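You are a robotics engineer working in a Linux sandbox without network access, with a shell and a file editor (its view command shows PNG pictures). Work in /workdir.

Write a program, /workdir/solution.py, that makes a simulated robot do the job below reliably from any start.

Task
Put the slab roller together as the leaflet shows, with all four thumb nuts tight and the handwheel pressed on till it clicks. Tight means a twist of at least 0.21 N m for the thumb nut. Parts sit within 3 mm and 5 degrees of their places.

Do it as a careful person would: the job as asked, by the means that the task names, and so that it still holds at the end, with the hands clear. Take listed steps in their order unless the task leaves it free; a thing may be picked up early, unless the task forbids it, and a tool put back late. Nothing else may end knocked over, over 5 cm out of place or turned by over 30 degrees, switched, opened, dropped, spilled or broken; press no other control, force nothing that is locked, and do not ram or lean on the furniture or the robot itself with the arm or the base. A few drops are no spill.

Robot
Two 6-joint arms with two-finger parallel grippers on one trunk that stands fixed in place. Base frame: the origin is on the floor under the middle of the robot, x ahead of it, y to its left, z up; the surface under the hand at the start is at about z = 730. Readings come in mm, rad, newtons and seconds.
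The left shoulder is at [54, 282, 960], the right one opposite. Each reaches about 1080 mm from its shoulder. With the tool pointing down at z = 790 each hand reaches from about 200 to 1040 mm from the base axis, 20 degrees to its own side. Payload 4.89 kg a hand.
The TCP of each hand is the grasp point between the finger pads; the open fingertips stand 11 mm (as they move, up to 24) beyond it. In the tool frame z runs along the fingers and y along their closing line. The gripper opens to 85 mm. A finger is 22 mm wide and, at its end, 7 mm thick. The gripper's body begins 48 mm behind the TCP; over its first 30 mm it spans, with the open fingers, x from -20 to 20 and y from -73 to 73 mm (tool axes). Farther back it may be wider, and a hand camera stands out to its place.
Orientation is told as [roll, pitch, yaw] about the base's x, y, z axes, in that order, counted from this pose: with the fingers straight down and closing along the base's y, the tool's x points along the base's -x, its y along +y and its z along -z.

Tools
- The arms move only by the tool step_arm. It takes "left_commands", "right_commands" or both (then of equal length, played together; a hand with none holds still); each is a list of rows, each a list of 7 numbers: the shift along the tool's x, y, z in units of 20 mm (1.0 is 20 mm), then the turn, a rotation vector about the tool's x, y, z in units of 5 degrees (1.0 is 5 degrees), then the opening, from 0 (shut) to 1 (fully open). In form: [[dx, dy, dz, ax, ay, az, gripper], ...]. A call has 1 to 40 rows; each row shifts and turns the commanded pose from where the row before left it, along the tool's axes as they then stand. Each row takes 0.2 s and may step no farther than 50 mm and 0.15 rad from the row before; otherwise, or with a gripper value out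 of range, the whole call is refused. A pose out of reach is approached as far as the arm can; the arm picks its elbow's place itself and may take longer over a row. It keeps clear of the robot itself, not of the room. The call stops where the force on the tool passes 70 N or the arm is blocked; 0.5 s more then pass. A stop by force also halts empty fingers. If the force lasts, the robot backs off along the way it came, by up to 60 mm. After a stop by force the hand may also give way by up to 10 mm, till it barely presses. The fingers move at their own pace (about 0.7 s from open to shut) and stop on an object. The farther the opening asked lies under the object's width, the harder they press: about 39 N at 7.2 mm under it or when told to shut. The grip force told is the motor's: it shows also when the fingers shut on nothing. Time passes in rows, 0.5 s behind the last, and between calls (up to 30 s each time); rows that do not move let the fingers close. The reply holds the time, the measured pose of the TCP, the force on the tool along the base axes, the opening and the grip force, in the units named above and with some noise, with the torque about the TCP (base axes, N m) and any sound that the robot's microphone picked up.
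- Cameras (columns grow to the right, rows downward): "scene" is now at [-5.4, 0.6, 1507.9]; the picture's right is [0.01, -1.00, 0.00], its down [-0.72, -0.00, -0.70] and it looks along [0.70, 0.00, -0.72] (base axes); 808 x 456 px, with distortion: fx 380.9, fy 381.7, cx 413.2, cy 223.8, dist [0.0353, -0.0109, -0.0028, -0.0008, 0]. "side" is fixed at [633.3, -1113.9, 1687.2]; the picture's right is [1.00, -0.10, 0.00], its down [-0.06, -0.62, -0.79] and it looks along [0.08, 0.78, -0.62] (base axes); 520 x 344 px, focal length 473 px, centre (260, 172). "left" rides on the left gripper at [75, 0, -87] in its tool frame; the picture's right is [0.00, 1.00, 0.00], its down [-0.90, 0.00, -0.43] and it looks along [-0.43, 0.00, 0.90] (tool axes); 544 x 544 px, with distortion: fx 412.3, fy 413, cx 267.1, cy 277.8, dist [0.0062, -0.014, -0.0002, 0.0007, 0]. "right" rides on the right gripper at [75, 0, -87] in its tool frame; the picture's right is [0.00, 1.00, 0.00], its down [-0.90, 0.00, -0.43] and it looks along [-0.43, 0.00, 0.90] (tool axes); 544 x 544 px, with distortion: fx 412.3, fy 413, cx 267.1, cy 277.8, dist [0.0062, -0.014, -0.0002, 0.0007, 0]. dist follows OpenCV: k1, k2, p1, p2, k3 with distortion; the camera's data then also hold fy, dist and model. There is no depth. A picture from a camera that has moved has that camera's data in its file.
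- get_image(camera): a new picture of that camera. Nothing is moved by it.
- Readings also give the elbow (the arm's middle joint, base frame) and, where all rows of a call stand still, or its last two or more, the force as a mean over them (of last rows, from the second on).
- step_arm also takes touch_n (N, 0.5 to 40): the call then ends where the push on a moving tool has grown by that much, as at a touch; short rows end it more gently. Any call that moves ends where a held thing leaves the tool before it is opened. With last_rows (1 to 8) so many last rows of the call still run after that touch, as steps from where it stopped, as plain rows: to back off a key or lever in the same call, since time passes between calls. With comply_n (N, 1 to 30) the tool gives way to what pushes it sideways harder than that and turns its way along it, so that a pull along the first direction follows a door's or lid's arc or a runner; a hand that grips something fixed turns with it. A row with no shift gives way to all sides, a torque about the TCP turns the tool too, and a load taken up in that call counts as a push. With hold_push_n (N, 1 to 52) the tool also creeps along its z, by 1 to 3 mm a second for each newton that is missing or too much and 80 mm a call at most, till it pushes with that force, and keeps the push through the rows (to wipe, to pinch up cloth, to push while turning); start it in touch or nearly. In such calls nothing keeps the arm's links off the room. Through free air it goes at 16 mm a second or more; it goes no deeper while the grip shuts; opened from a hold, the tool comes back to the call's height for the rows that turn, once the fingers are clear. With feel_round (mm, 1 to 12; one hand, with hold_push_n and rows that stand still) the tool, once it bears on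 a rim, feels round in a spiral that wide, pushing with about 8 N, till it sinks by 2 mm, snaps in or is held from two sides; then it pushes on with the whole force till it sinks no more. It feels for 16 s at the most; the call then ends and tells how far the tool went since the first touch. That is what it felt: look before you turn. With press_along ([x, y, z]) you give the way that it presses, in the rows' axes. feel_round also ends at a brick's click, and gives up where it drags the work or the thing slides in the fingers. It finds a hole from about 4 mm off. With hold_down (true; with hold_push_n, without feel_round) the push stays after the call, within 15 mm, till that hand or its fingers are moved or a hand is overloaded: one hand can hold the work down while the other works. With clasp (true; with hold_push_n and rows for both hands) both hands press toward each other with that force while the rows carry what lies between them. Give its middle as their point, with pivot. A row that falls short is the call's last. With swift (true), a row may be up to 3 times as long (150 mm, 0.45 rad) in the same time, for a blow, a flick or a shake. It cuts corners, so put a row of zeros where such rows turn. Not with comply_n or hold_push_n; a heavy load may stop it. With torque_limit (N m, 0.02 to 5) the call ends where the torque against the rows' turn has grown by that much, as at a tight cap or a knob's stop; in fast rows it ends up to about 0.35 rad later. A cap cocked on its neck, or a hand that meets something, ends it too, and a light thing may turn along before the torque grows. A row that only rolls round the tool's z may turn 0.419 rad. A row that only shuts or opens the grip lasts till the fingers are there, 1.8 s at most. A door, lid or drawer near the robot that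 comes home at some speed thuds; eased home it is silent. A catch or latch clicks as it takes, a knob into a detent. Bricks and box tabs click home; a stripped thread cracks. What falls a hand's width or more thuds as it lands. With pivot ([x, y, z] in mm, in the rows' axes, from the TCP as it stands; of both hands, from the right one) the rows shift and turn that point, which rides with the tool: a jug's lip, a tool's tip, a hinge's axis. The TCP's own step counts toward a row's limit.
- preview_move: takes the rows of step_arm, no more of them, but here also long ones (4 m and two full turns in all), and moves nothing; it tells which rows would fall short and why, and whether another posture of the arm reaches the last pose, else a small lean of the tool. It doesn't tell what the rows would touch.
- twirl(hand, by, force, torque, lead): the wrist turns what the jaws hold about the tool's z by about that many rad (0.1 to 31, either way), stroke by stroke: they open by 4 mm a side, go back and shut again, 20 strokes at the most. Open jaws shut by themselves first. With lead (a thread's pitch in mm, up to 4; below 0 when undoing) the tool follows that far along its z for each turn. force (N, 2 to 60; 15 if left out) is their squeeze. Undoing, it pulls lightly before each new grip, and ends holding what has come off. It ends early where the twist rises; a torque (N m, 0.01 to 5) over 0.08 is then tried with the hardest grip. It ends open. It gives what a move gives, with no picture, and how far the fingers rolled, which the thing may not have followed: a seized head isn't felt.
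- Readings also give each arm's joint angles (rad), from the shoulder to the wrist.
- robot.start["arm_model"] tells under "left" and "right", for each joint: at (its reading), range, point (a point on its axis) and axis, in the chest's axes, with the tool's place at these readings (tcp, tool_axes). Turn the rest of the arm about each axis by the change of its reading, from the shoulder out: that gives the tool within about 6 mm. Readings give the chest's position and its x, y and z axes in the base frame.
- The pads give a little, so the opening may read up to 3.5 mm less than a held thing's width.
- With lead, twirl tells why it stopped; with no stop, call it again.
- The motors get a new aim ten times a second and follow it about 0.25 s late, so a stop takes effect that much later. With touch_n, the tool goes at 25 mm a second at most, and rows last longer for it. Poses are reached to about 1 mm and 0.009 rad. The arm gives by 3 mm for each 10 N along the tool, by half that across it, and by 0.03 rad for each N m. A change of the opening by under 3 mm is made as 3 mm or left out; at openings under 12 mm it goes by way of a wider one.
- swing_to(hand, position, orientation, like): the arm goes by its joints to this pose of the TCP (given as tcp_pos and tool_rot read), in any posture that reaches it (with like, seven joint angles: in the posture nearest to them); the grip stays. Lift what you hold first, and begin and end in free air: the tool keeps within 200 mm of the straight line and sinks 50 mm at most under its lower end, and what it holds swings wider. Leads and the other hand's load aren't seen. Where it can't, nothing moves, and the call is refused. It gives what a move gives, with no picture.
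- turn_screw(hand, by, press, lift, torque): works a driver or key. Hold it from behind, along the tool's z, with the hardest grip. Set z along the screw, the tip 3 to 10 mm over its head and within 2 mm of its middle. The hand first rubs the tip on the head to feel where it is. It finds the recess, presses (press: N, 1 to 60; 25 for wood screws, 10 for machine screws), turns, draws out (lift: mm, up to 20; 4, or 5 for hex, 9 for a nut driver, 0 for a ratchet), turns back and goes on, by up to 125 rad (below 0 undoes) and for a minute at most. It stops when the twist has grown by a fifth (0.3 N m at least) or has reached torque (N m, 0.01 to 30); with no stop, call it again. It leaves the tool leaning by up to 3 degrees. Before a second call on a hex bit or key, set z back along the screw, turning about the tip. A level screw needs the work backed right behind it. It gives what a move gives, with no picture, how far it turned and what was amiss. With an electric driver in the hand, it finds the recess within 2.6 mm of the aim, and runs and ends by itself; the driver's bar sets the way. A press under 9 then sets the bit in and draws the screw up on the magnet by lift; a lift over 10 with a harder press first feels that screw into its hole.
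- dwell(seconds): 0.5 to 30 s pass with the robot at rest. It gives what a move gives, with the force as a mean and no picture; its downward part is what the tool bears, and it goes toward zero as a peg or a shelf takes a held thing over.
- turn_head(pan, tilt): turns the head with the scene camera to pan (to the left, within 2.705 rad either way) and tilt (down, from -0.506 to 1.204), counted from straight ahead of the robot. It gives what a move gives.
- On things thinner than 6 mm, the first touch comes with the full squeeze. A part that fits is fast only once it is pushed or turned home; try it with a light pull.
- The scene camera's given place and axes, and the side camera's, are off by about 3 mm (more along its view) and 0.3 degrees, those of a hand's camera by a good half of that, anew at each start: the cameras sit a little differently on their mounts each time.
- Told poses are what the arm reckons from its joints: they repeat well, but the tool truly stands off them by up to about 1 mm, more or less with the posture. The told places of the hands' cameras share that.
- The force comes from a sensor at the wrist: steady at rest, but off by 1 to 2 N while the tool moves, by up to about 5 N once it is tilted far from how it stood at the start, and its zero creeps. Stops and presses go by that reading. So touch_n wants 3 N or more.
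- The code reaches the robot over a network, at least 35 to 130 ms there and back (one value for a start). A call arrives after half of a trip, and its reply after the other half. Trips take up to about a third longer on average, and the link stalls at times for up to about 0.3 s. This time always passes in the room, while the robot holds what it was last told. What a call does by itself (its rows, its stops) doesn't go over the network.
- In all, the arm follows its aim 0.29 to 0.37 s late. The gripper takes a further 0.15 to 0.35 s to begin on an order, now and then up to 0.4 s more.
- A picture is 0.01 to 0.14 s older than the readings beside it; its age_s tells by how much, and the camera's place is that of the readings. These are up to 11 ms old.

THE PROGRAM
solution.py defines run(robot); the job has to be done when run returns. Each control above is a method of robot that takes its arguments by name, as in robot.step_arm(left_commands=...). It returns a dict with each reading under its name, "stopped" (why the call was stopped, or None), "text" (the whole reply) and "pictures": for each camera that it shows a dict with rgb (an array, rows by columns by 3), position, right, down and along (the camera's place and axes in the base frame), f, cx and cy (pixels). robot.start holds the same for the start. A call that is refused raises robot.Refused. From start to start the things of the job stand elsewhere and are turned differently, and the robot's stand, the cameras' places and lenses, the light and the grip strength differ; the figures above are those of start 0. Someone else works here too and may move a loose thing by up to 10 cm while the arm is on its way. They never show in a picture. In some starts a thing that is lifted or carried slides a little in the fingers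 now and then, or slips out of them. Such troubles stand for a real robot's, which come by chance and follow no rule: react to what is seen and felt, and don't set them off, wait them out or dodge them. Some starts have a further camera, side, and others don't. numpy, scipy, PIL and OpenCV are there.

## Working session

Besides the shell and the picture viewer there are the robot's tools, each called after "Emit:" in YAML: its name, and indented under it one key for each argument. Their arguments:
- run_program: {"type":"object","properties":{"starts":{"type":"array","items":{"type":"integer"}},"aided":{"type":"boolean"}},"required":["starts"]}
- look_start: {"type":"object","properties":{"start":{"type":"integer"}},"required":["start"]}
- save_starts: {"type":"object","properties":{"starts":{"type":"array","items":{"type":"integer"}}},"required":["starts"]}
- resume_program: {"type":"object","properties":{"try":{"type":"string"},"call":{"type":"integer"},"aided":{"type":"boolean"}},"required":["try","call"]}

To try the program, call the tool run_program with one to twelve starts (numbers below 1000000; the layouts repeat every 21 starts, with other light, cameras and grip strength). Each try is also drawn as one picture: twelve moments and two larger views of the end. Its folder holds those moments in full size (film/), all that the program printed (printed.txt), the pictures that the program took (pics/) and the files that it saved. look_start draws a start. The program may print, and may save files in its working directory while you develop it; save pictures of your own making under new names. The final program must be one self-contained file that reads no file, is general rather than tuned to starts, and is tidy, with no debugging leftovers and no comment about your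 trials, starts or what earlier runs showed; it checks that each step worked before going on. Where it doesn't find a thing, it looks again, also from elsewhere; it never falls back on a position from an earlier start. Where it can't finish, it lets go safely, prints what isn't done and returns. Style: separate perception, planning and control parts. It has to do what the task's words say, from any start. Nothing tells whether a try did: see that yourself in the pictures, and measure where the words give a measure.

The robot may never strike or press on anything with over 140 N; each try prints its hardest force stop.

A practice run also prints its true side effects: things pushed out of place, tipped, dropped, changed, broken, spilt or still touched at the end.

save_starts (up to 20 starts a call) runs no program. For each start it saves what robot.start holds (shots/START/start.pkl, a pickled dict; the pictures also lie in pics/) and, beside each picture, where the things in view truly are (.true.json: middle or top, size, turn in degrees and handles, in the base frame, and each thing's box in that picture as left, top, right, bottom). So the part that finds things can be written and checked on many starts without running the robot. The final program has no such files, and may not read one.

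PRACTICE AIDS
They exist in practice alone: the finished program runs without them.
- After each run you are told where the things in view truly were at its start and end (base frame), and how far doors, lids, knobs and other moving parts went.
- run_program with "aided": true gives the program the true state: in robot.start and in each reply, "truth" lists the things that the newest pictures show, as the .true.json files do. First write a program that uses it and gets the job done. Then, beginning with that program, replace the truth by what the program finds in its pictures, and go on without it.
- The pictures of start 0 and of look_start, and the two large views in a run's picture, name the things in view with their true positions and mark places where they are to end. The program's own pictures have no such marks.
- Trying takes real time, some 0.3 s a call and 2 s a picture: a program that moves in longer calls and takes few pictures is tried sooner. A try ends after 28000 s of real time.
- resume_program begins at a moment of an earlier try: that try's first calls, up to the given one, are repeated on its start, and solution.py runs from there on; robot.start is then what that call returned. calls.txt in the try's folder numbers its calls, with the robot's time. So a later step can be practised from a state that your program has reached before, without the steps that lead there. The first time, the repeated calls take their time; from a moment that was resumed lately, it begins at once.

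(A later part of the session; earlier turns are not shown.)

```bash
cd /workdir && cat src/d_world.py src/f_control.py
```

```text
SURE, LIKELY, HOPELESS = 1.27, 1.0, 0.75


class Part:
    """A part of the kit.  T is None while it is missing; seat is set once it is on the machine."""

    def __init__(self, kind):
        self.kind, self.T, self.seat = kind, None, None
        self.sure, self.fast, self.regrips, self.failures = False, False, 0, []

    def seen(self, T, score):
        self.T, self.sure = T if score > LIKELY else None, score > SURE


class Relief:
    """How high the known things stand over a grid of spots on the ground."""

    def __init__(self, world, spots):
        self.tops, self.steps = spots.copy(), np.linalg.inv((np.array([spots[1, 0], spots[0, 1]]) - spots[0, 0])[:, :2])
        points = np.vstack([apply(T, shape.skin(4.0)) for shape, T in world.things() if shape is not LEAFLET_SHAPE])
        np.maximum.at(self.tops[..., 2], self.cells(points), points[:, 2])

    def cells(self, points):
        cells = np.rint((points - self.tops[0, 0])[..., :2] @ self.steps).astype(int)
        return tuple(np.clip(cells[..., i], 0, self.tops.shape[i] - 1) for i in range(2))

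    def perches(self, kind, R, spots):
        """Where the middle of a part comes to be that is lowered over each of the spots till it touches."""
        skin = probes(kind)[0] @ R.T
        under = self.tops[..., 2][self.cells(spots[:, None] + skin)]
        return np.c_[spots[:, :2], (under - skin[:, 2]).max(1) + 3]


class World:
    """Where things are, as far as the pictures have shown."""

    def __init__(self, base, board, leaflet):
        self.base, self.site, self.board = base, base, board  # board: its corners in the frame of site
        self.fixtures = [] if leaflet is None else [(LEAFLET_SHAPE, leaflet)]
        self.parts = [Part(kind) for kind in STEPS for _ in kind.seats]

    def things(self, *without):
        """Shapes and poses of all that is known, the base first."""
        return [(BASE_SHAPE, self.base)] + self.fixtures + [(part.kind.shape, part.T) for part in self.parts
                                                            if part.T is not None and part not in without]

    def add_stands(self):
        """Take note of the chocks and the holder in which the round parts lie at first."""
        for part in self.parts:
            if part.kind.stand is not None and part.T is not None and part.kind.rest_of(part.T) == 0:
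                foot = (*part.T[:2, 3], self.ground(part.T[:3, 3]))
                self.fixtures.append((part.kind.stand, pose(foot, turn(Z * (heading(part.T[:3, 1]) - math.pi / 2)))))

    def move_base(self, T):
        T = levelled(shifted(T, Z * (self.base[2, 3] - T[2, 3])))
        for part in self.parts:
            if part.seat is not None:
                part.T = T @ inverse(self.base) @ part.T
        self.base = T

    def track_base(self, views, carried=None, hiding=()):
        """Follow the base, which may slide on the board and which each arm meets a little elsewhere."""
        others = self.things(carried)[1:] + list(hiding)
        T, share = fit_pose(views, BASE_SHAPE, self.base, others, SLIDING, (8, 4, 2))
        if share < 0.55:
            wide = fit_pose(views, BASE_SHAPE, self.base, others, SLIDING * (15, 15, 1, 1, 1, 15), (24, 14, 8, 4, 2))
            T, share = wide if wide[1] > max(share + 0.2, 0.55) else (T, share)
        note("base", round(share, 2), offset_from(T, self.base) * (1, 1, 1, 57, 57, 57))
        if share > 0.45:
            self.move_base(T)
        return share > 0.45

    def loose(self, kind):
        return [part for part in self.parts if part.kind is kind and part.T is not None and part.seat is None]

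    def missing(self, kind=None):
        return [part for part in self.parts if kind in (None, part.kind) and part.T is None]

    def occupant(self, seat):
        return next((part for part in self.parts if part.seat is seat), None)

    def open_steps(self):
        """The kinds and seats that are still to be done, in the leaflet's order."""
        return [(kind, seat) for kind in STEPS for seat in kind.seats
                if self.occupant(seat) is None or not self.occupant(seat).fast]

    def way_in(self, kind):
        return self.base[:3, 1] if kind is WHEEL else -Z

    def on_plate(self, points, grow=0.0):
        return (np.abs(apply(inverse(self.base), points)[..., :2]) < vec(PLATE_X, PLATE_Y) + grow).all(-1)

    def ground(self, points, grow=0.0):
        """The height of the table, the board or the plate under each of the points."""
        q = apply(inverse(self.site), points)[..., :2]
        on_board = ((q > self.board[0] - grow) & (q < self.board[1] + grow)).all(-1)
        return self.base[2, 3] - PLATE_THICK * ~self.on_plate(points, grow) - BOARD_THICK * ~on_board

    def floating(self, kind, T, others):
        """From 0 for a part that lies on the ground to 1 for one that touches nothing."""
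        skin = apply(T, kind.skin)
        high = (skin[:, 2] - self.ground(skin, -1.0)).min()
        if high < 2.5:
            return ramp(-high, 2.5, 14.0)
        apart = min(shape.distance(apply(inverse(there), skin)).min() for shape, there in others)
        return ramp(high, 2.5, 14.0) * (0.3 + 0.7 * ramp(apart, 1.5, 6.0))

    def settled(self, kind, T):
        """How a part comes to lie that is let go at T, on or just over the ground."""
        if kind.rest_of(T) is None:
            up = max((A[:3, :3] @ kind.rests[0][2] for A in kind.alike(T)), key=lambda up: up[2])
            T = turned(T, swing(up, Z), min(apply(T, kind.skin), key=lambda point: point[2])) if up[2] > 0.55 else T
        return shifted(T, Z * (self.ground(T[:3, 3]) + kind.height(T[:3, :3]) - T[2, 3]))

    def spots(self, around=None, reach=220.0, step=4.0, grow=4.0):
        """A grid of points on the ground, on and around the board or near a place."""
        low, high = self.board[0] - (60, 90), self.board[1] + (220, 90)
        if around is not None:
            middle = apply(inverse(self.site), around)[:2]
            low, high = middle - reach, middle + reach
        spots = apply(self.site, grid(low, high, 0, step))
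        spots[..., 2] = self.ground(spots, grow)
        return spots

    def lying_near(self, kind, T):
        """A function that tells, for a turn, where a part may lie on the ground close to T."""
        spots = np.vstack([self.spots(T[:3, 3], 12.0, 1.5, grow).reshape(-1, 3) for grow in (-5, 2)])
        spots = np.unique(spots, axis=0)
        return lambda R: spots + Z * kind.height(R)

    def crowded(self, kind, T, others):
        """Whether a part there would be within something else."""
        inner = apply(T, probes(kind)[0])
        return any((shape.distance(apply(inverse(there), inner)) < -1.5).mean() > 0.08 for shape, there in others)

    def rate(self, stencil, kind, T, others, leeway, radii=(7, 4, 2)):
        """Fit a part near T; gives a score up to 1.6 and the pose."""
        T, share = fit_part(best_views(stencil.maps, T[:3, 3]), kind, T, others, leeway, radii)
        colour = stencil.scorer(kind, T)(T[None, :3, 3], T[None, :3, :3])[0] / (0.5 if kind is NUT else 0.65)
        return share + 0.6 * min(colour, 1) - 0.4 * self.floating(kind, T, others) - 0.05 * (kind.rest_of(T) != 0), T

    def examine(self, stencil, kind, T, others):
        """As rate, but where the fit is doubtful it also tries places and leanings nearby."""
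        score, T = self.rate(stencil, kind, T, others, RESTING)
        if kind is NUT and score > HOPELESS - 0.15 and (score < SURE + 0.05 or kind.rest_of(T) != 0):
            T = tumble(best_views(stencil.maps, T[:3, 3]), kind, self.lying_near(kind, T), others, 1.0,
                       ANYHOW * (1, 1, 0.1, 1, 1, 1))
            return self.rate(stencil, kind, T, others, STEADY, (2,))
        for start in [shifted(T, sign * 9 * T[:3, np.ptp(kind.skin, axis=0).argmax()]) for sign in (0, -1, 1)]:
            if HOPELESS < score < SURE:
                score, T = max((score, T), self.rate(stencil, kind, start, others, ANYHOW), key=lambda option: option[0])
        return score, T

    def stencil(self, views, kind, others):
        """The part's colour in the views.  Only orange is unlike all the rest of the kit."""
        things = [(shape, T) for shape, T in others if shape is not BASE_SHAPE and shape.bounds[1][2] > 5]
        if kind.colour == "orange":
            alike = [(shape, T) for shape, T in things if shape in (kind.shape, WHEEL.shape, LEAFLET_SHAPE)]
            return Stencil(views, kind.colour, alike + [(STRIP_SHAPE, self.base)], things)
        return Stencil(views, kind.colour, things + [(BASE_SHAPE, self.base)] * (kind.colour == "blue"))

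    def find(self, views, kind, around=None):
        """Look for the missing parts of a kind, first in its usual way of lying."""
        missing, doubtful = self.missing(kind), []
        stencil = self.stencil(views, kind, self.things()) if missing else None
        for rests in (kind.rests[:1], kind.rests[1:]):
            for T in search(stencil, kind, self.spots(around), rests)[:4 * len(missing) + 3] if missing else ():
                others = self.things()
                if not missing or self.crowded(kind, T, others):
                    continue
                colour, T = shake(stencil.scorer(kind, T), T, RESTING * (1, 1, 0.3, 1, 1, 1))
                if colour < 0.3 or (kind is NUT and any(gap(T, other)[0] < 8 for _, other in doubtful)):
                    continue
                turns = [turn(Z * step * 2.5 / kind.reach) @ half @ T[:3, :3]
                         for step in range(-2, 3) for half in half_turns(Z)]
                T = likeliest(best_views(views, T[:3, 3]), kind, turns, self.lying_near(kind, T), 1.0)[0]
                score, T = self.examine(stencil, kind, T, others)
                note("find", kind.name, round(colour, 2), round(score, 2), apply(inverse(self.base), T[:3, 3]))
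                if score < SURE:
                    doubtful.append((score, T))
                elif not self.crowded(kind, T, others):
                    missing.pop().seen(T, score)
        for score, T in sorted(doubtful, key=lambda option: -option[0]):
            if missing and not self.crowded(kind, T, self.things()):
                missing.pop().seen(T, score)

    def rummage(self, views, part, around):
        """Look for a part that may lean or lie on other things, first where most of its colour shows."""
        kind, others, relief = part.kind, self.things(), Relief(self, self.spots(around, 260.0, 4.0, -2.0))
        plain, stencil = Stencil(views, kind.colour), self.stencil(views, kind, others)
        points = relief.tops[:, :, None, None] + np.outer((6, 14, 24, 36), Z)[:, None]
        weights = (ramp(plain.share(points), 0.5, 0.8) * (0.1 + stencil.share(points))).max(2)
        if around is not None:
            weights *= np.exp(-np.linalg.norm((relief.tops - around)[..., :2], axis=2) / 200)
        best = 0.0, None
        for _ in range(10):
            cell = np.unravel_index(cv2.GaussianBlur(weights, (0, 0), kind.reach / 16).argmax(), weights.shape)
            patch = tuple(slice(max(i - 8, 0), i + 9) for i in cell)
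            spots, weights[patch] = relief.tops[patch].reshape(-1, 3), 0

            def places_for(R):
                places = relief.perches(kind, R, spots)
                places = np.vstack([places, places - Z * 6])
                return places[plain.share(places[:, None] + probes(kind)[0][:6] @ R.T) > 0.5]

            T = tumble(best_views(views, spots.mean(0))[:2], kind, places_for, others, 3.0, ANYHOW)
            if T is not None:
                score, T = self.rate(stencil, kind, T, others, ANYHOW)
                note("rummage", kind.name, round(score, 2), apply(inverse(self.base), T[:3, 3]), apply(inverse(self.base), spots.mean(0)))
                if score > best[0] and not self.crowded(kind, T, others):
                    best = score, T
            if best[0] > SURE - 0.1 or not weights.any():
                break
        part.seen(best[1], best[0])

    def find_all(self, views, around=None):
        for kind in (GAP, CAP, WHEEL, DRIVEN, GUARD, PLAIN, FEED, LOWER, NUT):
            self.find(views, kind, around)

    def review(self, views):
        """Forget the loose parts that the views would show if they were still there."""
        for part in self.parts:
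            if part.T is not None and part.seat is None:
                others, points = self.things(part), apply(part.T, probes(part.kind)[0])
                showing = [view for view in views if view.sees(points, others).mean() > 0.7]
                if showing:
                    score, T = self.examine(self.stencil(showing, part.kind, others), part.kind, part.T, others)
                    note("review", part.kind.name, round(score, 2), round(gap(T, part.T)[0], 1))
                    part.seen(T, score)

    def sight_at_seat(self, views, part, seat, backs):
        """A part's pose in its seat or one of backs mm before it, or None if the views don't show it there."""
        kind, others, stencil = part.kind, self.things(part), Stencil(views, part.kind.colour)
        options = []
        for back in backs:
            start = shifted(self.base @ seat, -self.way_in(kind) * back)
            T, share = fit_part(views, kind, start, others, ANYHOW / 4)
            inner = apply(T, probes(kind)[0])
            inner = inner[np.any([view.sees(inner, others) for view in views], 0)]
            colour = stencil.share(inner[None])[0] if len(inner) > 8 else 0.0
            note("at seat", kind.name, back, round(share, 2), round(colour, 2), offset_from(T, self.base @ seat) * (1, 1, 1, 57, 57, 57))
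            if share > 0.5 and colour > 0.3:
                options.append((share - back / 1000, T))
        return max(options, key=lambda option: option[0])[1] if options else None

    def sits(self, kind, T, seat, proud):
        """Whether a part at T is in a seat, standing out of it by proud at the most."""
        place = self.base @ seat
        offset = offset_from(kind.nearest(T, place), place)
        out = -offset[:3] @ self.way_in(kind)
        return (np.linalg.norm(offset[:3] + out * self.way_in(kind)) < 2.7 and -4 < out < proud + (4.5 if proud else 2.7)
                and np.linalg.norm(offset[3:]) < (10 if proud else 5) * DEGREE)

    def place(self, part, T, seat):
        """Note where a part was seen, and whether that is in a seat."""
        kind, part.T = part.kind, T
        if T is None or not self.sits(kind, T, seat, kind.proud):
            part.seat, part.fast = None, False
        else:
            out = np.clip((self.base @ seat - T)[:3, 3] @ self.way_in(kind), 0, kind.proud)
            part.T = shifted(self.base @ seat, -self.way_in(kind) * out)
            part.seat, part.fast = seat, part.fast or not kind.proud

    def update(self, views, around=None):
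        """Bring the places of all things up to date; a part that fell may also have found a seat."""
        if not self.track_base(views):
            base = find_base(views)
            self.move_base(self.base if base is None else base)
        self.review(views)
        self.find_all(views, around)
        for kind, _ in self.open_steps()[:1]:
            for seat, part in itertools.product(kind.seats, self.loose(kind) + self.missing(kind)):
                if self.occupant(seat) is None and part.seat is None:
                    self.place(part, part.T if part.T is not None else
                               self.sight_at_seat(views, part, seat, np.arange(0, kind.entry + 4, 7)), seat)


# =====================================================================================
# Control: the arms, and the job's steps with their checks.
# =====================================================================================


class Trouble(Exception):
    """A step did not work out.  Near place, if one is given, things may not be as they were thought to be."""

    def __init__(self, what, place=None):
        super().__init__(what)
        self.place = place


class Arm:
    """One arm.  It keeps track of the commanded pose, since the rows count from there."""

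    def __init__(self, robot, side):
        self.robot, self.side, self.sign = robot, side, 1 if side == "left" else -1
        self.kinematics = Kinematics(robot.start, side)
        self.lens, self.bias = Lens(), np.zeros(3)
        self.read(robot.start)
        self.aim, self.grip, self.parked = self.tcp, min(self.opening, FULL_OPENING), False
        self.plan, self.held = None, None  # while it holds a part: the plan for it, and its pose in the tool's frame

    @property
    def tcp(self):
        return shifted(self.told, self.bias)

    @property
    def part(self):
        return None if self.plan is None else self.plan.part

    def read(self, reply):
        self.reply, self.stopped = reply, reply["stopped"] or ""
        self.told = pose(reply[f"{self.side}_tcp_pos"],
                         Rotation.from_euler("xyz", reply[f"{self.side}_tool_rot"]).as_matrix() @ TOOL_DOWN)
        self.force, self.opening = vec(*reply[f"{self.side}_wrist_force"]), reply[f"{self.side}_opening"]

    def call(self, name, **arguments):
        try:
            self.read(getattr(self.robot, name)(**arguments))
        except self.robot.Refused as refusal:
            raise Trouble(f"a move was refused: {refusal}") from refusal

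    def heard(self, *sounds):
        return any(sound in str(self.reply.get("heard")) for sound in sounds)

    def look(self):
        view = View(self.robot.get_image(camera=self.side)["pictures"][self.side], self.lens, self.opening)
        change = view.tool[:3, 3] - self.tcp[:3, 3]
        self.bias, self.aim = self.bias + change, shifted(self.aim, change)
        return view

    def play(self, poses, **options):
        """Step through the poses, one row each; tells whether all rows ran."""
        for first in range(0, len(poses), 40):
            ahead = poses[first:first + 40]
            steps = [inverse(A) @ B for A, B in zip([self.aim] + ahead, ahead)]
            rows = [[*(step[:3, 3] / 20).tolist(), *(turn_of(step[:3, :3]) / (5 * DEGREE)).tolist(),
                     float(self.grip / FULL_OPENING)] for step in steps]
            self.call("step_arm", **{f"{self.side}_commands": rows}, **options)
            self.aim = self.aim_after(ahead, options)
            note_call(self, ahead[-1], options)
            if self.plan is not None and self.opening < 4:
                part, self.part.T, self.plan = self.part, None, None
                raise Trouble(f"the {part.kind.name} has left the fingers", self.tcp[:3, 3])
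            if self.stopped:
                return False
        return True

    def aim_after(self, poses, options):
        """The commanded pose after a call that was to run through the poses."""
        if "comply_n" in options or (self.stopped and "row's line" not in self.stopped):
            return self.tcp
        if "hold_push_n" in options:
            return pose(self.tcp[:3, 3], poses[-1][:3, :3])
        if self.stopped:
            return nearest_on([self.aim] + poses, self.tcp[:3, 3])
        if np.linalg.norm(self.force) > 9:
            return poses[-1]
        distance, angle = gap(self.tcp, poses[-1])
        return nudged(poses[-1], offset_from(self.tcp, poses[-1]) * (1 if distance > 4 or angle > 0.03 else 0.3))

    def move(self, goal, speed=FAST, **options):
        return self.play(between(self.aim, goal, speed), **options)

    def push(self, by, speed=SLOW, **options):
        return self.move(shifted(self.aim, by), speed, **options)

    def back_off(self, distance):
        return self.push(-self.tcp[:3, 2] * distance, GENTLE)

    def settle(self, goal, within=0.5):
        """Go to a pose nearby, and make up for what the joints leave over."""
        self.move(goal, GENTLE)
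        for _ in range(4):
            error = offset_from(goal, self.tcp)
            if self.stopped or (np.linalg.norm(error[:3] * (1, 1, 0.4)) < within and np.linalg.norm(error[3:]) < 0.008):
                break
            self.move(nudged(self.aim, 0.75 * error), GENTLE)

    def jaws(self, opening):
        if abs(opening - self.grip) > 1:
            self.grip = float(min(opening, FULL_OPENING))
            self.play([self.aim])

    def twirl(self, by, torque, lead):
        """Turn what is between the jaws; tells how far the fingers rolled."""
        self.call("twirl", hand=self.side, by=by, force=20.0, torque=torque, lead=lead)
        self.aim, self.grip = self.tcp, self.opening
        note_call(self, self.aim, {"twirl": self.reply.get("fingers rolled")})
        return float(self.reply.get("fingers rolled", 0.0))
```

```bash
cd /workdir && cat src/e_planning.py
```

```text
# =====================================================================================
# Planning: which hand takes a part how, and by which way it gets there.
# =====================================================================================

MOST_LEAN = 62 * DEGREE
TIGHT, ROOMY, TRAVEL_ROOM = 1.5, 7.0, 16.0
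LINK_RADIUS = 60.0
FAST, GENTLE, SLOW = 45.0, 16.0, 5.0  # mm a row

Grip = collections.namedtuple("Grip", "G width cost")  # G is the tool's pose in the part's frame
Stance = collections.namedtuple("Stance", "cost tool opening short")  # short: how far over its place a part is let go
Plan = collections.namedtuple("Plan", "cost arm part grip take put seat")
Leg = collections.namedtuple("Leg", "poses narrow")


class Kinematics:
    """An arm's build, to tell beforehand which poses it reaches and where its links then are."""

    def __init__(self, start, side):
        model = start["arm_model"][side]
        chest = pose(start["chest position"], np.transpose(start["chest axes"]))
        moving = [i for i, (low, high) in enumerate(model["range"]) if high > low]
        points, axes = apply(chest, np.array(model["point"])[moving]), np.array(model["axis"])[moving] @ chest[:3, :3].T
        tool, across = chest @ pose(model["tcp"], np.transpose(model["tool_axes"])), axes[1]
        self.shoulder, self.hand = points[0], (tool[:3, 3] - points[4]) @ tool[:3, 2]
        wrist = tool[:3, 3] - self.hand * tool[:3, 2]
        self.aside, self.link = (wrist - points[0]) @ across, (wrist - points[3]) @ unit(np.cross(across, tool[:3, 2]))
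        self.upper, self.fore = (np.linalg.norm(np.cross(points[i + 1] - points[i], across)) for i in (1, 2))
        self.roll_limit = model["range"][-1][1] - 0.08
        self.roll_zero = (math.atan2(across @ tool[:3, 0], across @ tool[:3, 1])
                          - np.sign(axes[-1] @ tool[:3, 2]) * model["at"][-1])

    def _wrist(self, T):
        wrist = T[:3, 3] - self.hand * T[:3, 2]
        out = wrist - self.shoulder
        bearing = heading(out) - math.asin(self.aside / max(math.hypot(*out[:2]), abs(self.aside)))
        across = vec(-math.sin(bearing), math.cos(bearing), 0)
        sideways = vec(across[1] * T[2, 2], -across[0] * T[2, 2], across[0] * T[1, 2] - across[1] * T[0, 2])
        knuckle = wrist - self.link * unit(sideways)
        return wrist, knuckle, knuckle - self.aside * across, across

    def stretch(self, T):
        """How far the arm is stretched out at a pose: 1 is straight."""
        return np.linalg.norm(self._wrist(T)[2] - self.shoulder) / (self.upper + self.fore)

    def roll(self, T):
        """How far the last joint has turned the tool about its z."""
        across = self._wrist(T)[3]
        return wrap(math.atan2(across @ T[:3, 0], across @ T[:3, 1]) - self.roll_zero)

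    def reaches(self, T):
        return 0.3 < self.stretch(T) < 0.991 and abs(self.roll(T)) < self.roll_limit

    def pulled_in(self, T):
        """T, or the pose that the arm still reaches on the way from there to the shoulder."""
        inward = unit((self.shoulder - T[:3, 3]) * (1, 1, 0))
        for _ in range(8):
            excess = (self.stretch(T) - 0.9915) * (self.upper + self.fore)
            if excess < 0:
                break
            T = shifted(T, inward * (excess + 0.5))
        return T

    def links(self, T):
        """Middles of balls that cover the wrist and the near end of the forearm."""
        wrist, knuckle, end, across = self._wrist(T)
        span = min(np.linalg.norm(end - self.shoulder), self.upper + self.fore)
        bend = math.acos(np.clip((span ** 2 + self.fore ** 2 - self.upper ** 2) / (2 * span * self.fore), -1, 1))
        back = turn(across * bend) @ unit(self.shoulder - end)
        return np.array([wrist, (wrist + knuckle) / 2, knuckle, (knuckle + end) / 2, end, end + 80 * back,
                         end + 160 * back])


class Room:
    """The obstacles as they stand."""

    def __init__(self, world, *without):
        self.world, self.things = world, world.things(*without)
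        rim = slab((*world.board[0], -PLATE_THICK - 0.1), (*world.board[1], -PLATE_THICK)).points
        clouds = [apply(T, shape.skin(8.0 if shape is LEAFLET_SHAPE else 4.0)) for shape, T in self.things]
        points = np.vstack(clouds + [apply(world.site, rim)])
        inner = (points[:, 2] < world.ground(points, -3.0) + 0.5)
        self.points = points[~inner].astype(np.float32)
        self.tree = cKDTree(self.points)

    def clearance(self, shape, T, enough):
        """The distance of a shape from everything else, told up to enough."""
        corners = apply(T, shape.corners)
        nearest = min(enough, (corners[:, 2] - self.world.ground(corners)).min())
        if nearest > 0:
            low, high = corners.min(0) - enough, corners.max(0) + enough
            points = self.points[self.points[:, 2] > low[2]]
            for axis in range(2):
                points = points[(points[:, axis] > low[axis]) & (points[:, axis] < high[axis])]
            points = apply(inverse(T), points)
            points = points[((points > shape.bounds[0] - enough) & (points < shape.bounds[1] + enough)).all(1)]
            if len(points):
                nearest = min(nearest, shape.distance(points).min())
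        return nearest

    def arm_clearance(self, arm, T, opening, enough):
        links = arm.kinematics.links(T)
        apart = np.minimum(self.tree.query(links, distance_upper_bound=LINK_RADIUS + enough)[0],
                           links[:, 2] - self.world.ground(links)).min() - LINK_RADIUS
        return apart if apart < 0 else min(apart, self.clearance(hand_shape(round(opening)), T, enough))

    def in_sight(self, eye, points):
        """The share of the points that nothing hides from eye."""
        hidden = np.zeros(len(points), bool)
        for shape, T in self.things:
            hidden |= shape.hides(apply(inverse(T), eye), apply(inverse(T), points))
        return 1 - hidden.mean()

    def free_spots(self, radius):
        """Points on the board, and by how much more than a radius it is bare around each."""
        world = self.world
        spots = apply(world.site, grid(world.board[0] + radius, world.board[1] - radius, -PLATE_THICK, 15))
        spots = spots.reshape(-1, 3)
        spots = spots[world.ground(spots) < spots[:, 2] + 1]
        standing = self.points[self.points[:, 2] > spots[0, 2] + 1]
        return spots, cKDTree(standing[:, :2]).query(spots[:, :2])[0] - radius


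def lean_of(T):
    return math.acos(np.clip(-T[2, 2], -1, 1))


@functools.lru_cache(None)
def grips_of(kind):
    """All ways to hold a part, the best first."""
    grips, asides = [], (0, -5, 5) if kind is NUT else (0,)
    for (point, across, width, cost), sign, step, bite, aside in itertools.product(kind.pinches, SIGNS, range(24),
                                                                                   kind.bites, asides):
        along = turn(across * step * math.pi / 12) @ (-Z if abs(across[2]) < 0.5 else Y)
        if kind.spin is not None and (step > 0 if across[kind.spin] else sign < 0):
            continue
        R = np.c_[np.cross(sign * across, along), sign * across, along]
        G = pose(point + R @ vec(aside, 0, bite - fingertip(width)), R)
        palm = apply(inverse(G), kind.skin)
        if not ((palm[:, 2] < -44) & (np.abs(palm[:, 0]) < 23)).any() and palm[:, 2].min() > -78:
            grips.append(Grip(G, width, cost + 0.5 * kind.bites.index(bite) + abs(aside) / 6))
    return sorted(grips, key=lambda grip: grip.cost)


def upright_grip(kind):
    """The best grip from straight above on a part in its seat."""
    return next(grip for grip in grips_of(kind) if grip.G[2, 2] < -0.999)


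def pressing_pose(wheel, way):
    """The tool's pose whose shut fingertips touch the back of the wheel's hub, leaning away from its rim."""
    T = tool_pose((0, 0, 0), heading(way) + math.pi, -30 * DEGREE)
    return shifted(T, apply(wheel, vec(0, -6, 0)) - apply(T, vec(11, 0, fingertip(0))))


def stance_costs(arm, tools):
    """What speaks against each tool pose before obstacles are looked at; those out of question are left out."""
    options, tools = [], [T for T in tools if T[2, 2] < -math.cos(MOST_LEAN)]
    now = arm.kinematics.roll(arm.tcp) if tools else 0.0
    for T in tools:
        if arm.kinematics.reaches(T):
            options.append(((lean_of(T) / (30 * DEGREE)) ** 2 + float(ramp(arm.kinematics.stretch(T), 0.96, 0.99))
                            + 0.08 * abs(arm.kinematics.roll(T) - now), T))
    return sorted(options, key=lambda option: option[0])


def best_stance(room, arm, grip, options, spares, shorts, worst):
    """The best of the options at which the fingers can open and shut, if it costs less than worst."""
    best = None
    for (cost, T), short in sorted(itertools.product(options, shorts), key=lambda pair: pair[0][0] + pair[1] / 12):
        cost += short / 12
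        if cost >= worst:
            break
        T = shifted(T, Z * short)
        apart = room.arm_clearance(arm, T, grip.width, ROOMY)
        for index, spare in enumerate(spares if apart > TIGHT else ()):
            opening = min(grip.width + spare, FULL_OPENING)
            least = min(apart, room.clearance(hand_shape(round(opening)), T, ROOMY))
            total = cost + 0.5 * index + 2.5 * float(ramp(least, ROOMY, TIGHT)) ** 2
            if least > TIGHT and total < worst and (lean_of(T) < 0.1 or TIGHT < min(
                    room.clearance(hand_shape(round(opening)), shifted(T, by * 18), ROOMY) for by in (Z, -T[:3, 2]))):
                best, worst = Stance(total, T, opening, short), total
            if least >= apart:
                break
    return best


def take_options(arm, part, grip):
    tools = np.array(part.kind.alike(part.T) if part.kind.spin is not None else [part.T]) @ grip.G
    return sorted(((cost + 1.5 * sum(gap(T, failed)[0] < 7 and gap(T, failed)[1] < 0.2 for failed in part.failures), T)
                   for cost, T in stance_costs(arm, tools) if arm.kinematics.reaches(shifted(T, Z * 25))),
                  key=lambda option: option[0])


def plan_take(room, arm, grip, options, worst):
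    return best_stance(room, arm, grip, options, (14, 9, 6), (0,), worst)


def best_plan(world, arms, parts, puts_of, shorts, seat, worst):
    """The cheapest way to take one of the parts and put it down at one of puts_of(arm, part, grip)."""
    best, rooms, options, puts = None, {part: Room(world, part) for part in parts}, [], {}
    for part, arm, grip in itertools.product(parts, arms, grips_of(parts[0].kind)):
        takes = take_options(arm, part, grip)
        if takes:
            far = np.linalg.norm(part.T[:2, 3] - arm.kinematics.shoulder[:2]) / 1000
            options.append((grip.cost + far + 0.3 * arm.parked, takes, part, arm, grip))
    for cost, takes, part, arm, grip in sorted(options, key=lambda option: option[0] + option[1][0][0]):
        if cost + takes[0][0] >= worst:
            break
        key = (arm, id(grip), part if seat is None else None)
        if key not in puts:
            puts[key] = best_stance(rooms[part], arm, grip, puts_of(arm, part, grip), (8, 4), shorts,
                                    worst - cost - takes[0][0])
        take = puts[key] and plan_take(rooms[part], arm, grip, takes, worst - cost - puts[key].cost)
        if take:
            worst = cost + take.cost + puts[key].cost
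            best = Plan(worst, arm, part, grip, take, puts[key], seat)
    return best


def seat_options(world, arm, kind, grip, seat):
    """The tool poses, with their costs, that bring a part into its seat."""
    tools = np.array(kind.alike(world.base @ seat)) @ grip.G
    tools = tools[tools[:, 2, 2] < -math.cos(2 * DEGREE if kind is NUT else 40 * DEGREE)]
    return [(cost, T) for cost, T in stance_costs(arm, tools)
            if arm.kinematics.reaches(shifted(T, world.way_in(kind) * -(kind.entry + 12)))]


def plan_seating(world, arms, parts, seat):
    """A plan that takes one of the parts straight to a seat, or None."""
    return best_plan(world, arms, parts, lambda arm, part, grip: seat_options(world, arm, part.kind, grip, seat),
                     parts[0].kind.drops, seat, 10.0)


def plan_fastening(world, arms, part, tools, opening):
    """The arm and the tool pose, of those given or turned half round, with which to work on a part on the machine."""
    room, grip, options = Room(world, part), Grip(None, opening, 0), []
    tools = [T @ pose(R=R) for T in tools for R in half_turns(Z)]
    for arm in arms:
        stance = best_stance(room, arm, grip, stance_costs(arm, tools), (0,), (0,), np.inf)
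        if stance is not None:
            options.append((stance.cost + 2 * arm.parked, arm, stance.tool))
    return min(options, key=lambda option: option[0])[1:] if options else None


def resting_places(world, arms, part, seat, count=5):
    """A few bare spots on the board, from which a hand that reaches the seat can take the part.

    Each comes with its cost and the direction of that hand's shoulder.
    """
    kind, chosen = part.kind, []
    able = [arm for arm in arms if any(seat_options(world, arm, kind, grip, seat) for grip in grips_of(kind))] or arms
    spots, spare = Room(world, part).free_spots(0.8 * kind.reach + 8)
    stretches = np.array([[arm.kinematics.stretch(tool_pose(spot + Z * 100)) for arm in able] for spot in spots])
    away = np.linalg.norm(spots - part.T[:3, 3], axis=1)
    costs = away / 400 + 3 * ramp(away, 70, 40) + 1.5 * ramp(spare, 55, 0) + 8 * (spare < 0) + np.maximum(0, -spare)
    costs += 20 * np.maximum(0, stretches.min(1) - 0.94)
    for i in np.argsort(costs):
        if len(chosen) < count and all(np.linalg.norm(spots[i] - spot) > 60 for _, spot, _ in chosen):
            shoulder = able[stretches[i].argmin()].kinematics.shoulder
            chosen.append((costs[i], spots[i], unit((shoulder - spots[i]) * (1, 1, 0))))
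    return chosen


def resting_options(arm, part, grip, places):
    """The tool poses, with their costs, that lay a part down, best in its usual way of lying.

    Into that it may be set down askew, so far that it still tips the right way by itself.  In
    another, the side that is to come up next should face the arm, which leans best that way.
    """
    kind, now, options = part.kind, part.kind.rest_of(part.T), []
    for index, rest in enumerate(kind.rests[:3 if now is None else now + 1]):
        turns = np.array([T[:3, :3] for T in kind.alike(pose(R=rest))]) @ grip.G[:3, :3]
        level = turns[turns[:, 2, 2].argmin()]
        upright = swing(level[:, 2], -Z)
        next_up = [flip @ kind.rests[index - 1][2] for flip in kind.flips]
        for askew in vec(0, 20, 50)[:1 if index else 3 if kind is GUARD else 2] * DEGREE:
            tool = turn(unit(upright) * askew) @ level
            if askew > np.linalg.norm(upright) or tool[2, 2] > -math.cos(MOST_LEAN):
                continue
            cost = 1.5 * (askew > 0) + 8 * index + 2 * min(part.regrips, 3) * (index == now)
            for (place_cost, spot, to_arm), yaw in itertools.product(places, range(12)):
                R = turn(Z * yaw * math.pi / 6) @ tool @ grip.G[:3, :3].T
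                averted = 1 - max(to_arm @ R @ up for up in next_up) if index else 0.0
                options += [(cost + place_cost + 3 * averted + more, T)
                            for more, T in stance_costs(arm, [pose(spot + Z * kind.height(R), R) @ grip.G])]
    return sorted(options, key=lambda option: option[0])


def plan_resting(world, arms, parts, seat):
    """A plan that lays one of the parts down where and how it is better to take, or None."""
    places = {part: resting_places(world, arms, part, seat) for part in parts}
    return best_plan(world, arms, parts, lambda arm, part, grip: resting_options(arm, part, grip, places[part]),
                     (0, 2.5, 5), None, 32.0)


def plan_next(world, arms, kind, seat):
    """A plan that seats a part or, if that is awkward, lays it ready; one that lies on the machine goes first."""
    loose = world.loose(kind)
    for parts in ([part for part in loose if world.on_plate(part.T[:3, 3], 20)], loose):
        if parts:
            plan = plan_seating(world, arms, parts, seat)
            if plan is None or (plan.cost > 7 and not plan.part.regrips):
                plan = plan_resting(world, arms, parts, seat) or plan
            if plan is not None:
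                return plan
    return None


def between(A, B, speed, roll=None):
    """Poses on the straight way to B, a row apart; roll is about how far the tool is to spin on it."""
    tip = swing(A[:3, 2], B[:3, 2])
    spin = heading(A[:3, :3].T @ turn(-tip) @ B[:3, 0])
    if roll is not None:
        spin = roll + wrap(spin - roll)
    turning = math.hypot(spin, np.linalg.norm(tip))
    count = max(1, math.ceil(np.linalg.norm(B[:3, 3] - A[:3, 3]) / speed - 1e-6), math.ceil(turning / 0.145))
    return [pose(A[:3, 3] + s * (B[:3, 3] - A[:3, 3]), turn(tip * s) @ A[:3, :3] @ turn(Z * spin * s))
            for s in np.arange(1, count + 1) / count]


def nearest_on(poses, point):
    """The pose on a path that lies nearest to a point."""
    options = []
    for A, B in zip(poses, poses[1:]):
        way = B[:3, 3] - A[:3, 3]
        s = np.clip((point - A[:3, 3]) @ way / max(way @ way, 1e-9), 0, 1)
        options.append(nudged(A, s * offset_from(B, A)))
    return min(options, key=lambda T: np.linalg.norm(T[:3, 3] - point))


def plan_route(room, arm, start, goal, opening, load):
    """The lowest clear way to a goal, as three legs: up, across and down.

    load is the shape that the hand holds and its pose in the tool's frame, or None.
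    """
    def narrowest(poses):
        least = TRAVEL_ROOM
        for T in poses:
            least = min(least, room.arm_clearance(arm, T, opening, TRAVEL_ROOM))
            if load is not None:
                least = min(least, room.clearance(load[0], T @ load[1], TRAVEL_ROOM))
            if least < -3:
                break
        return least

    def path(corners, step, roll=None):
        return [kinematics.pulled_in(T) for A, B in zip(corners, corners[1:]) for T in between(A, B, step, roll)]

    def raised(T, level):
        return shifted(T, Z * max(0, level - T[2, 3]))

    def climb(end, level):
        """The corners of the roomiest way up from an end, straight or after a step aside, and its least gap."""
        best = [end, raised(end, level)], narrowest(path([end, raised(end, level)], 12.0))
        for step in range(8) if level > end[2, 3] + 20 else ():
            if best[1] > ROOMY:
                break
            aside = shifted(end, turn(Z * step * math.pi / 4) @ vec(12, 0, 8))
            corners = [end, aside, raised(aside, level)]
            least = narrowest(path(corners, 6.0))
            if least > best[1] + 2:
                best = corners, least
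        return best

    def leg(corners, least, roll=None):
        moves = any(max(gap(corners[0], T)) > 1e-6 for T in corners)
        return Leg(path(corners, FAST if least > ROOMY else 2 * SLOW, roll) if moves else [], least <= ROOMY)

    kinematics = arm.kinematics
    roll = kinematics.roll(goal) - kinematics.roll(start)
    low, high = sorted((start[2, 3], goal[2, 3]))
    for level in np.arange(low, max(high, room.world.base[2, 3] + 340) + 25, 25):
        tops = [raised(start, level), raised(goal, level)]
        if all(narrowest([T]) > TRAVEL_ROOM - 0.1 for T in [kinematics.pulled_in(tops[0])] + path(tops, 24.0, roll)):
            break
    (up, up_gap), (down, down_gap) = climb(start, level), climb(goal, level)
    across = [up[-1], down[-1]]
    return leg(up, up_gap), leg(across, narrowest(path(across, 24.0, roll)), roll), leg(down[::-1], down_gap)


def look_pose(target, yaw, distance, lean=0.0):
    """The tool's pose whose camera has the target in the middle of its picture."""
    T = tool_pose((0, 0, 0), yaw, lean)
    return shifted(T, target - apply(T @ HAND_CAMERA, Z * distance))


def plan_look(room, arm, points, wanted, opening=FULL_OPENING, unlike=()):
    """A pose like the wanted one, in reach and in the clear, from which the camera sees the points, or None.

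    Its line of sight differs from those of the poses in unlike.
    """
    target = points.mean(0)
    distance = np.linalg.norm(apply(wanted, HAND_CAMERA[:3, 3]) - target)
    options = [wanted] + [look_pose(target, yaw * math.pi / 6, distance + more, lean * DEGREE)
                          for yaw in range(12) for lean in (-35, -18, 0, 18) for more in (0, 50, 110)]
    best, worst = None, np.inf
    for cost, T in sorted(((gap(T, wanted)[0] / 150 + gap(T, wanted)[1], T) for T in options), key=lambda o: o[0]):
        if cost >= worst:
            break
        sight = unit(apply(T, HAND_CAMERA[:3, 3]) - target)
        if (arm.kinematics.reaches(T) and room.arm_clearance(arm, T, opening, TRAVEL_ROOM) > (ROOMY if T is wanted else 15)
                and all(sight @ unit(apply(other, HAND_CAMERA[:3, 3]) - target) < 0.88 for other in unlike)):
            cost += 8 * max(0, 0.8 - room.in_sight(apply(T, HAND_CAMERA[:3, 3]), points))
            if cost < worst:
                best, worst = T, cost
    return best
```

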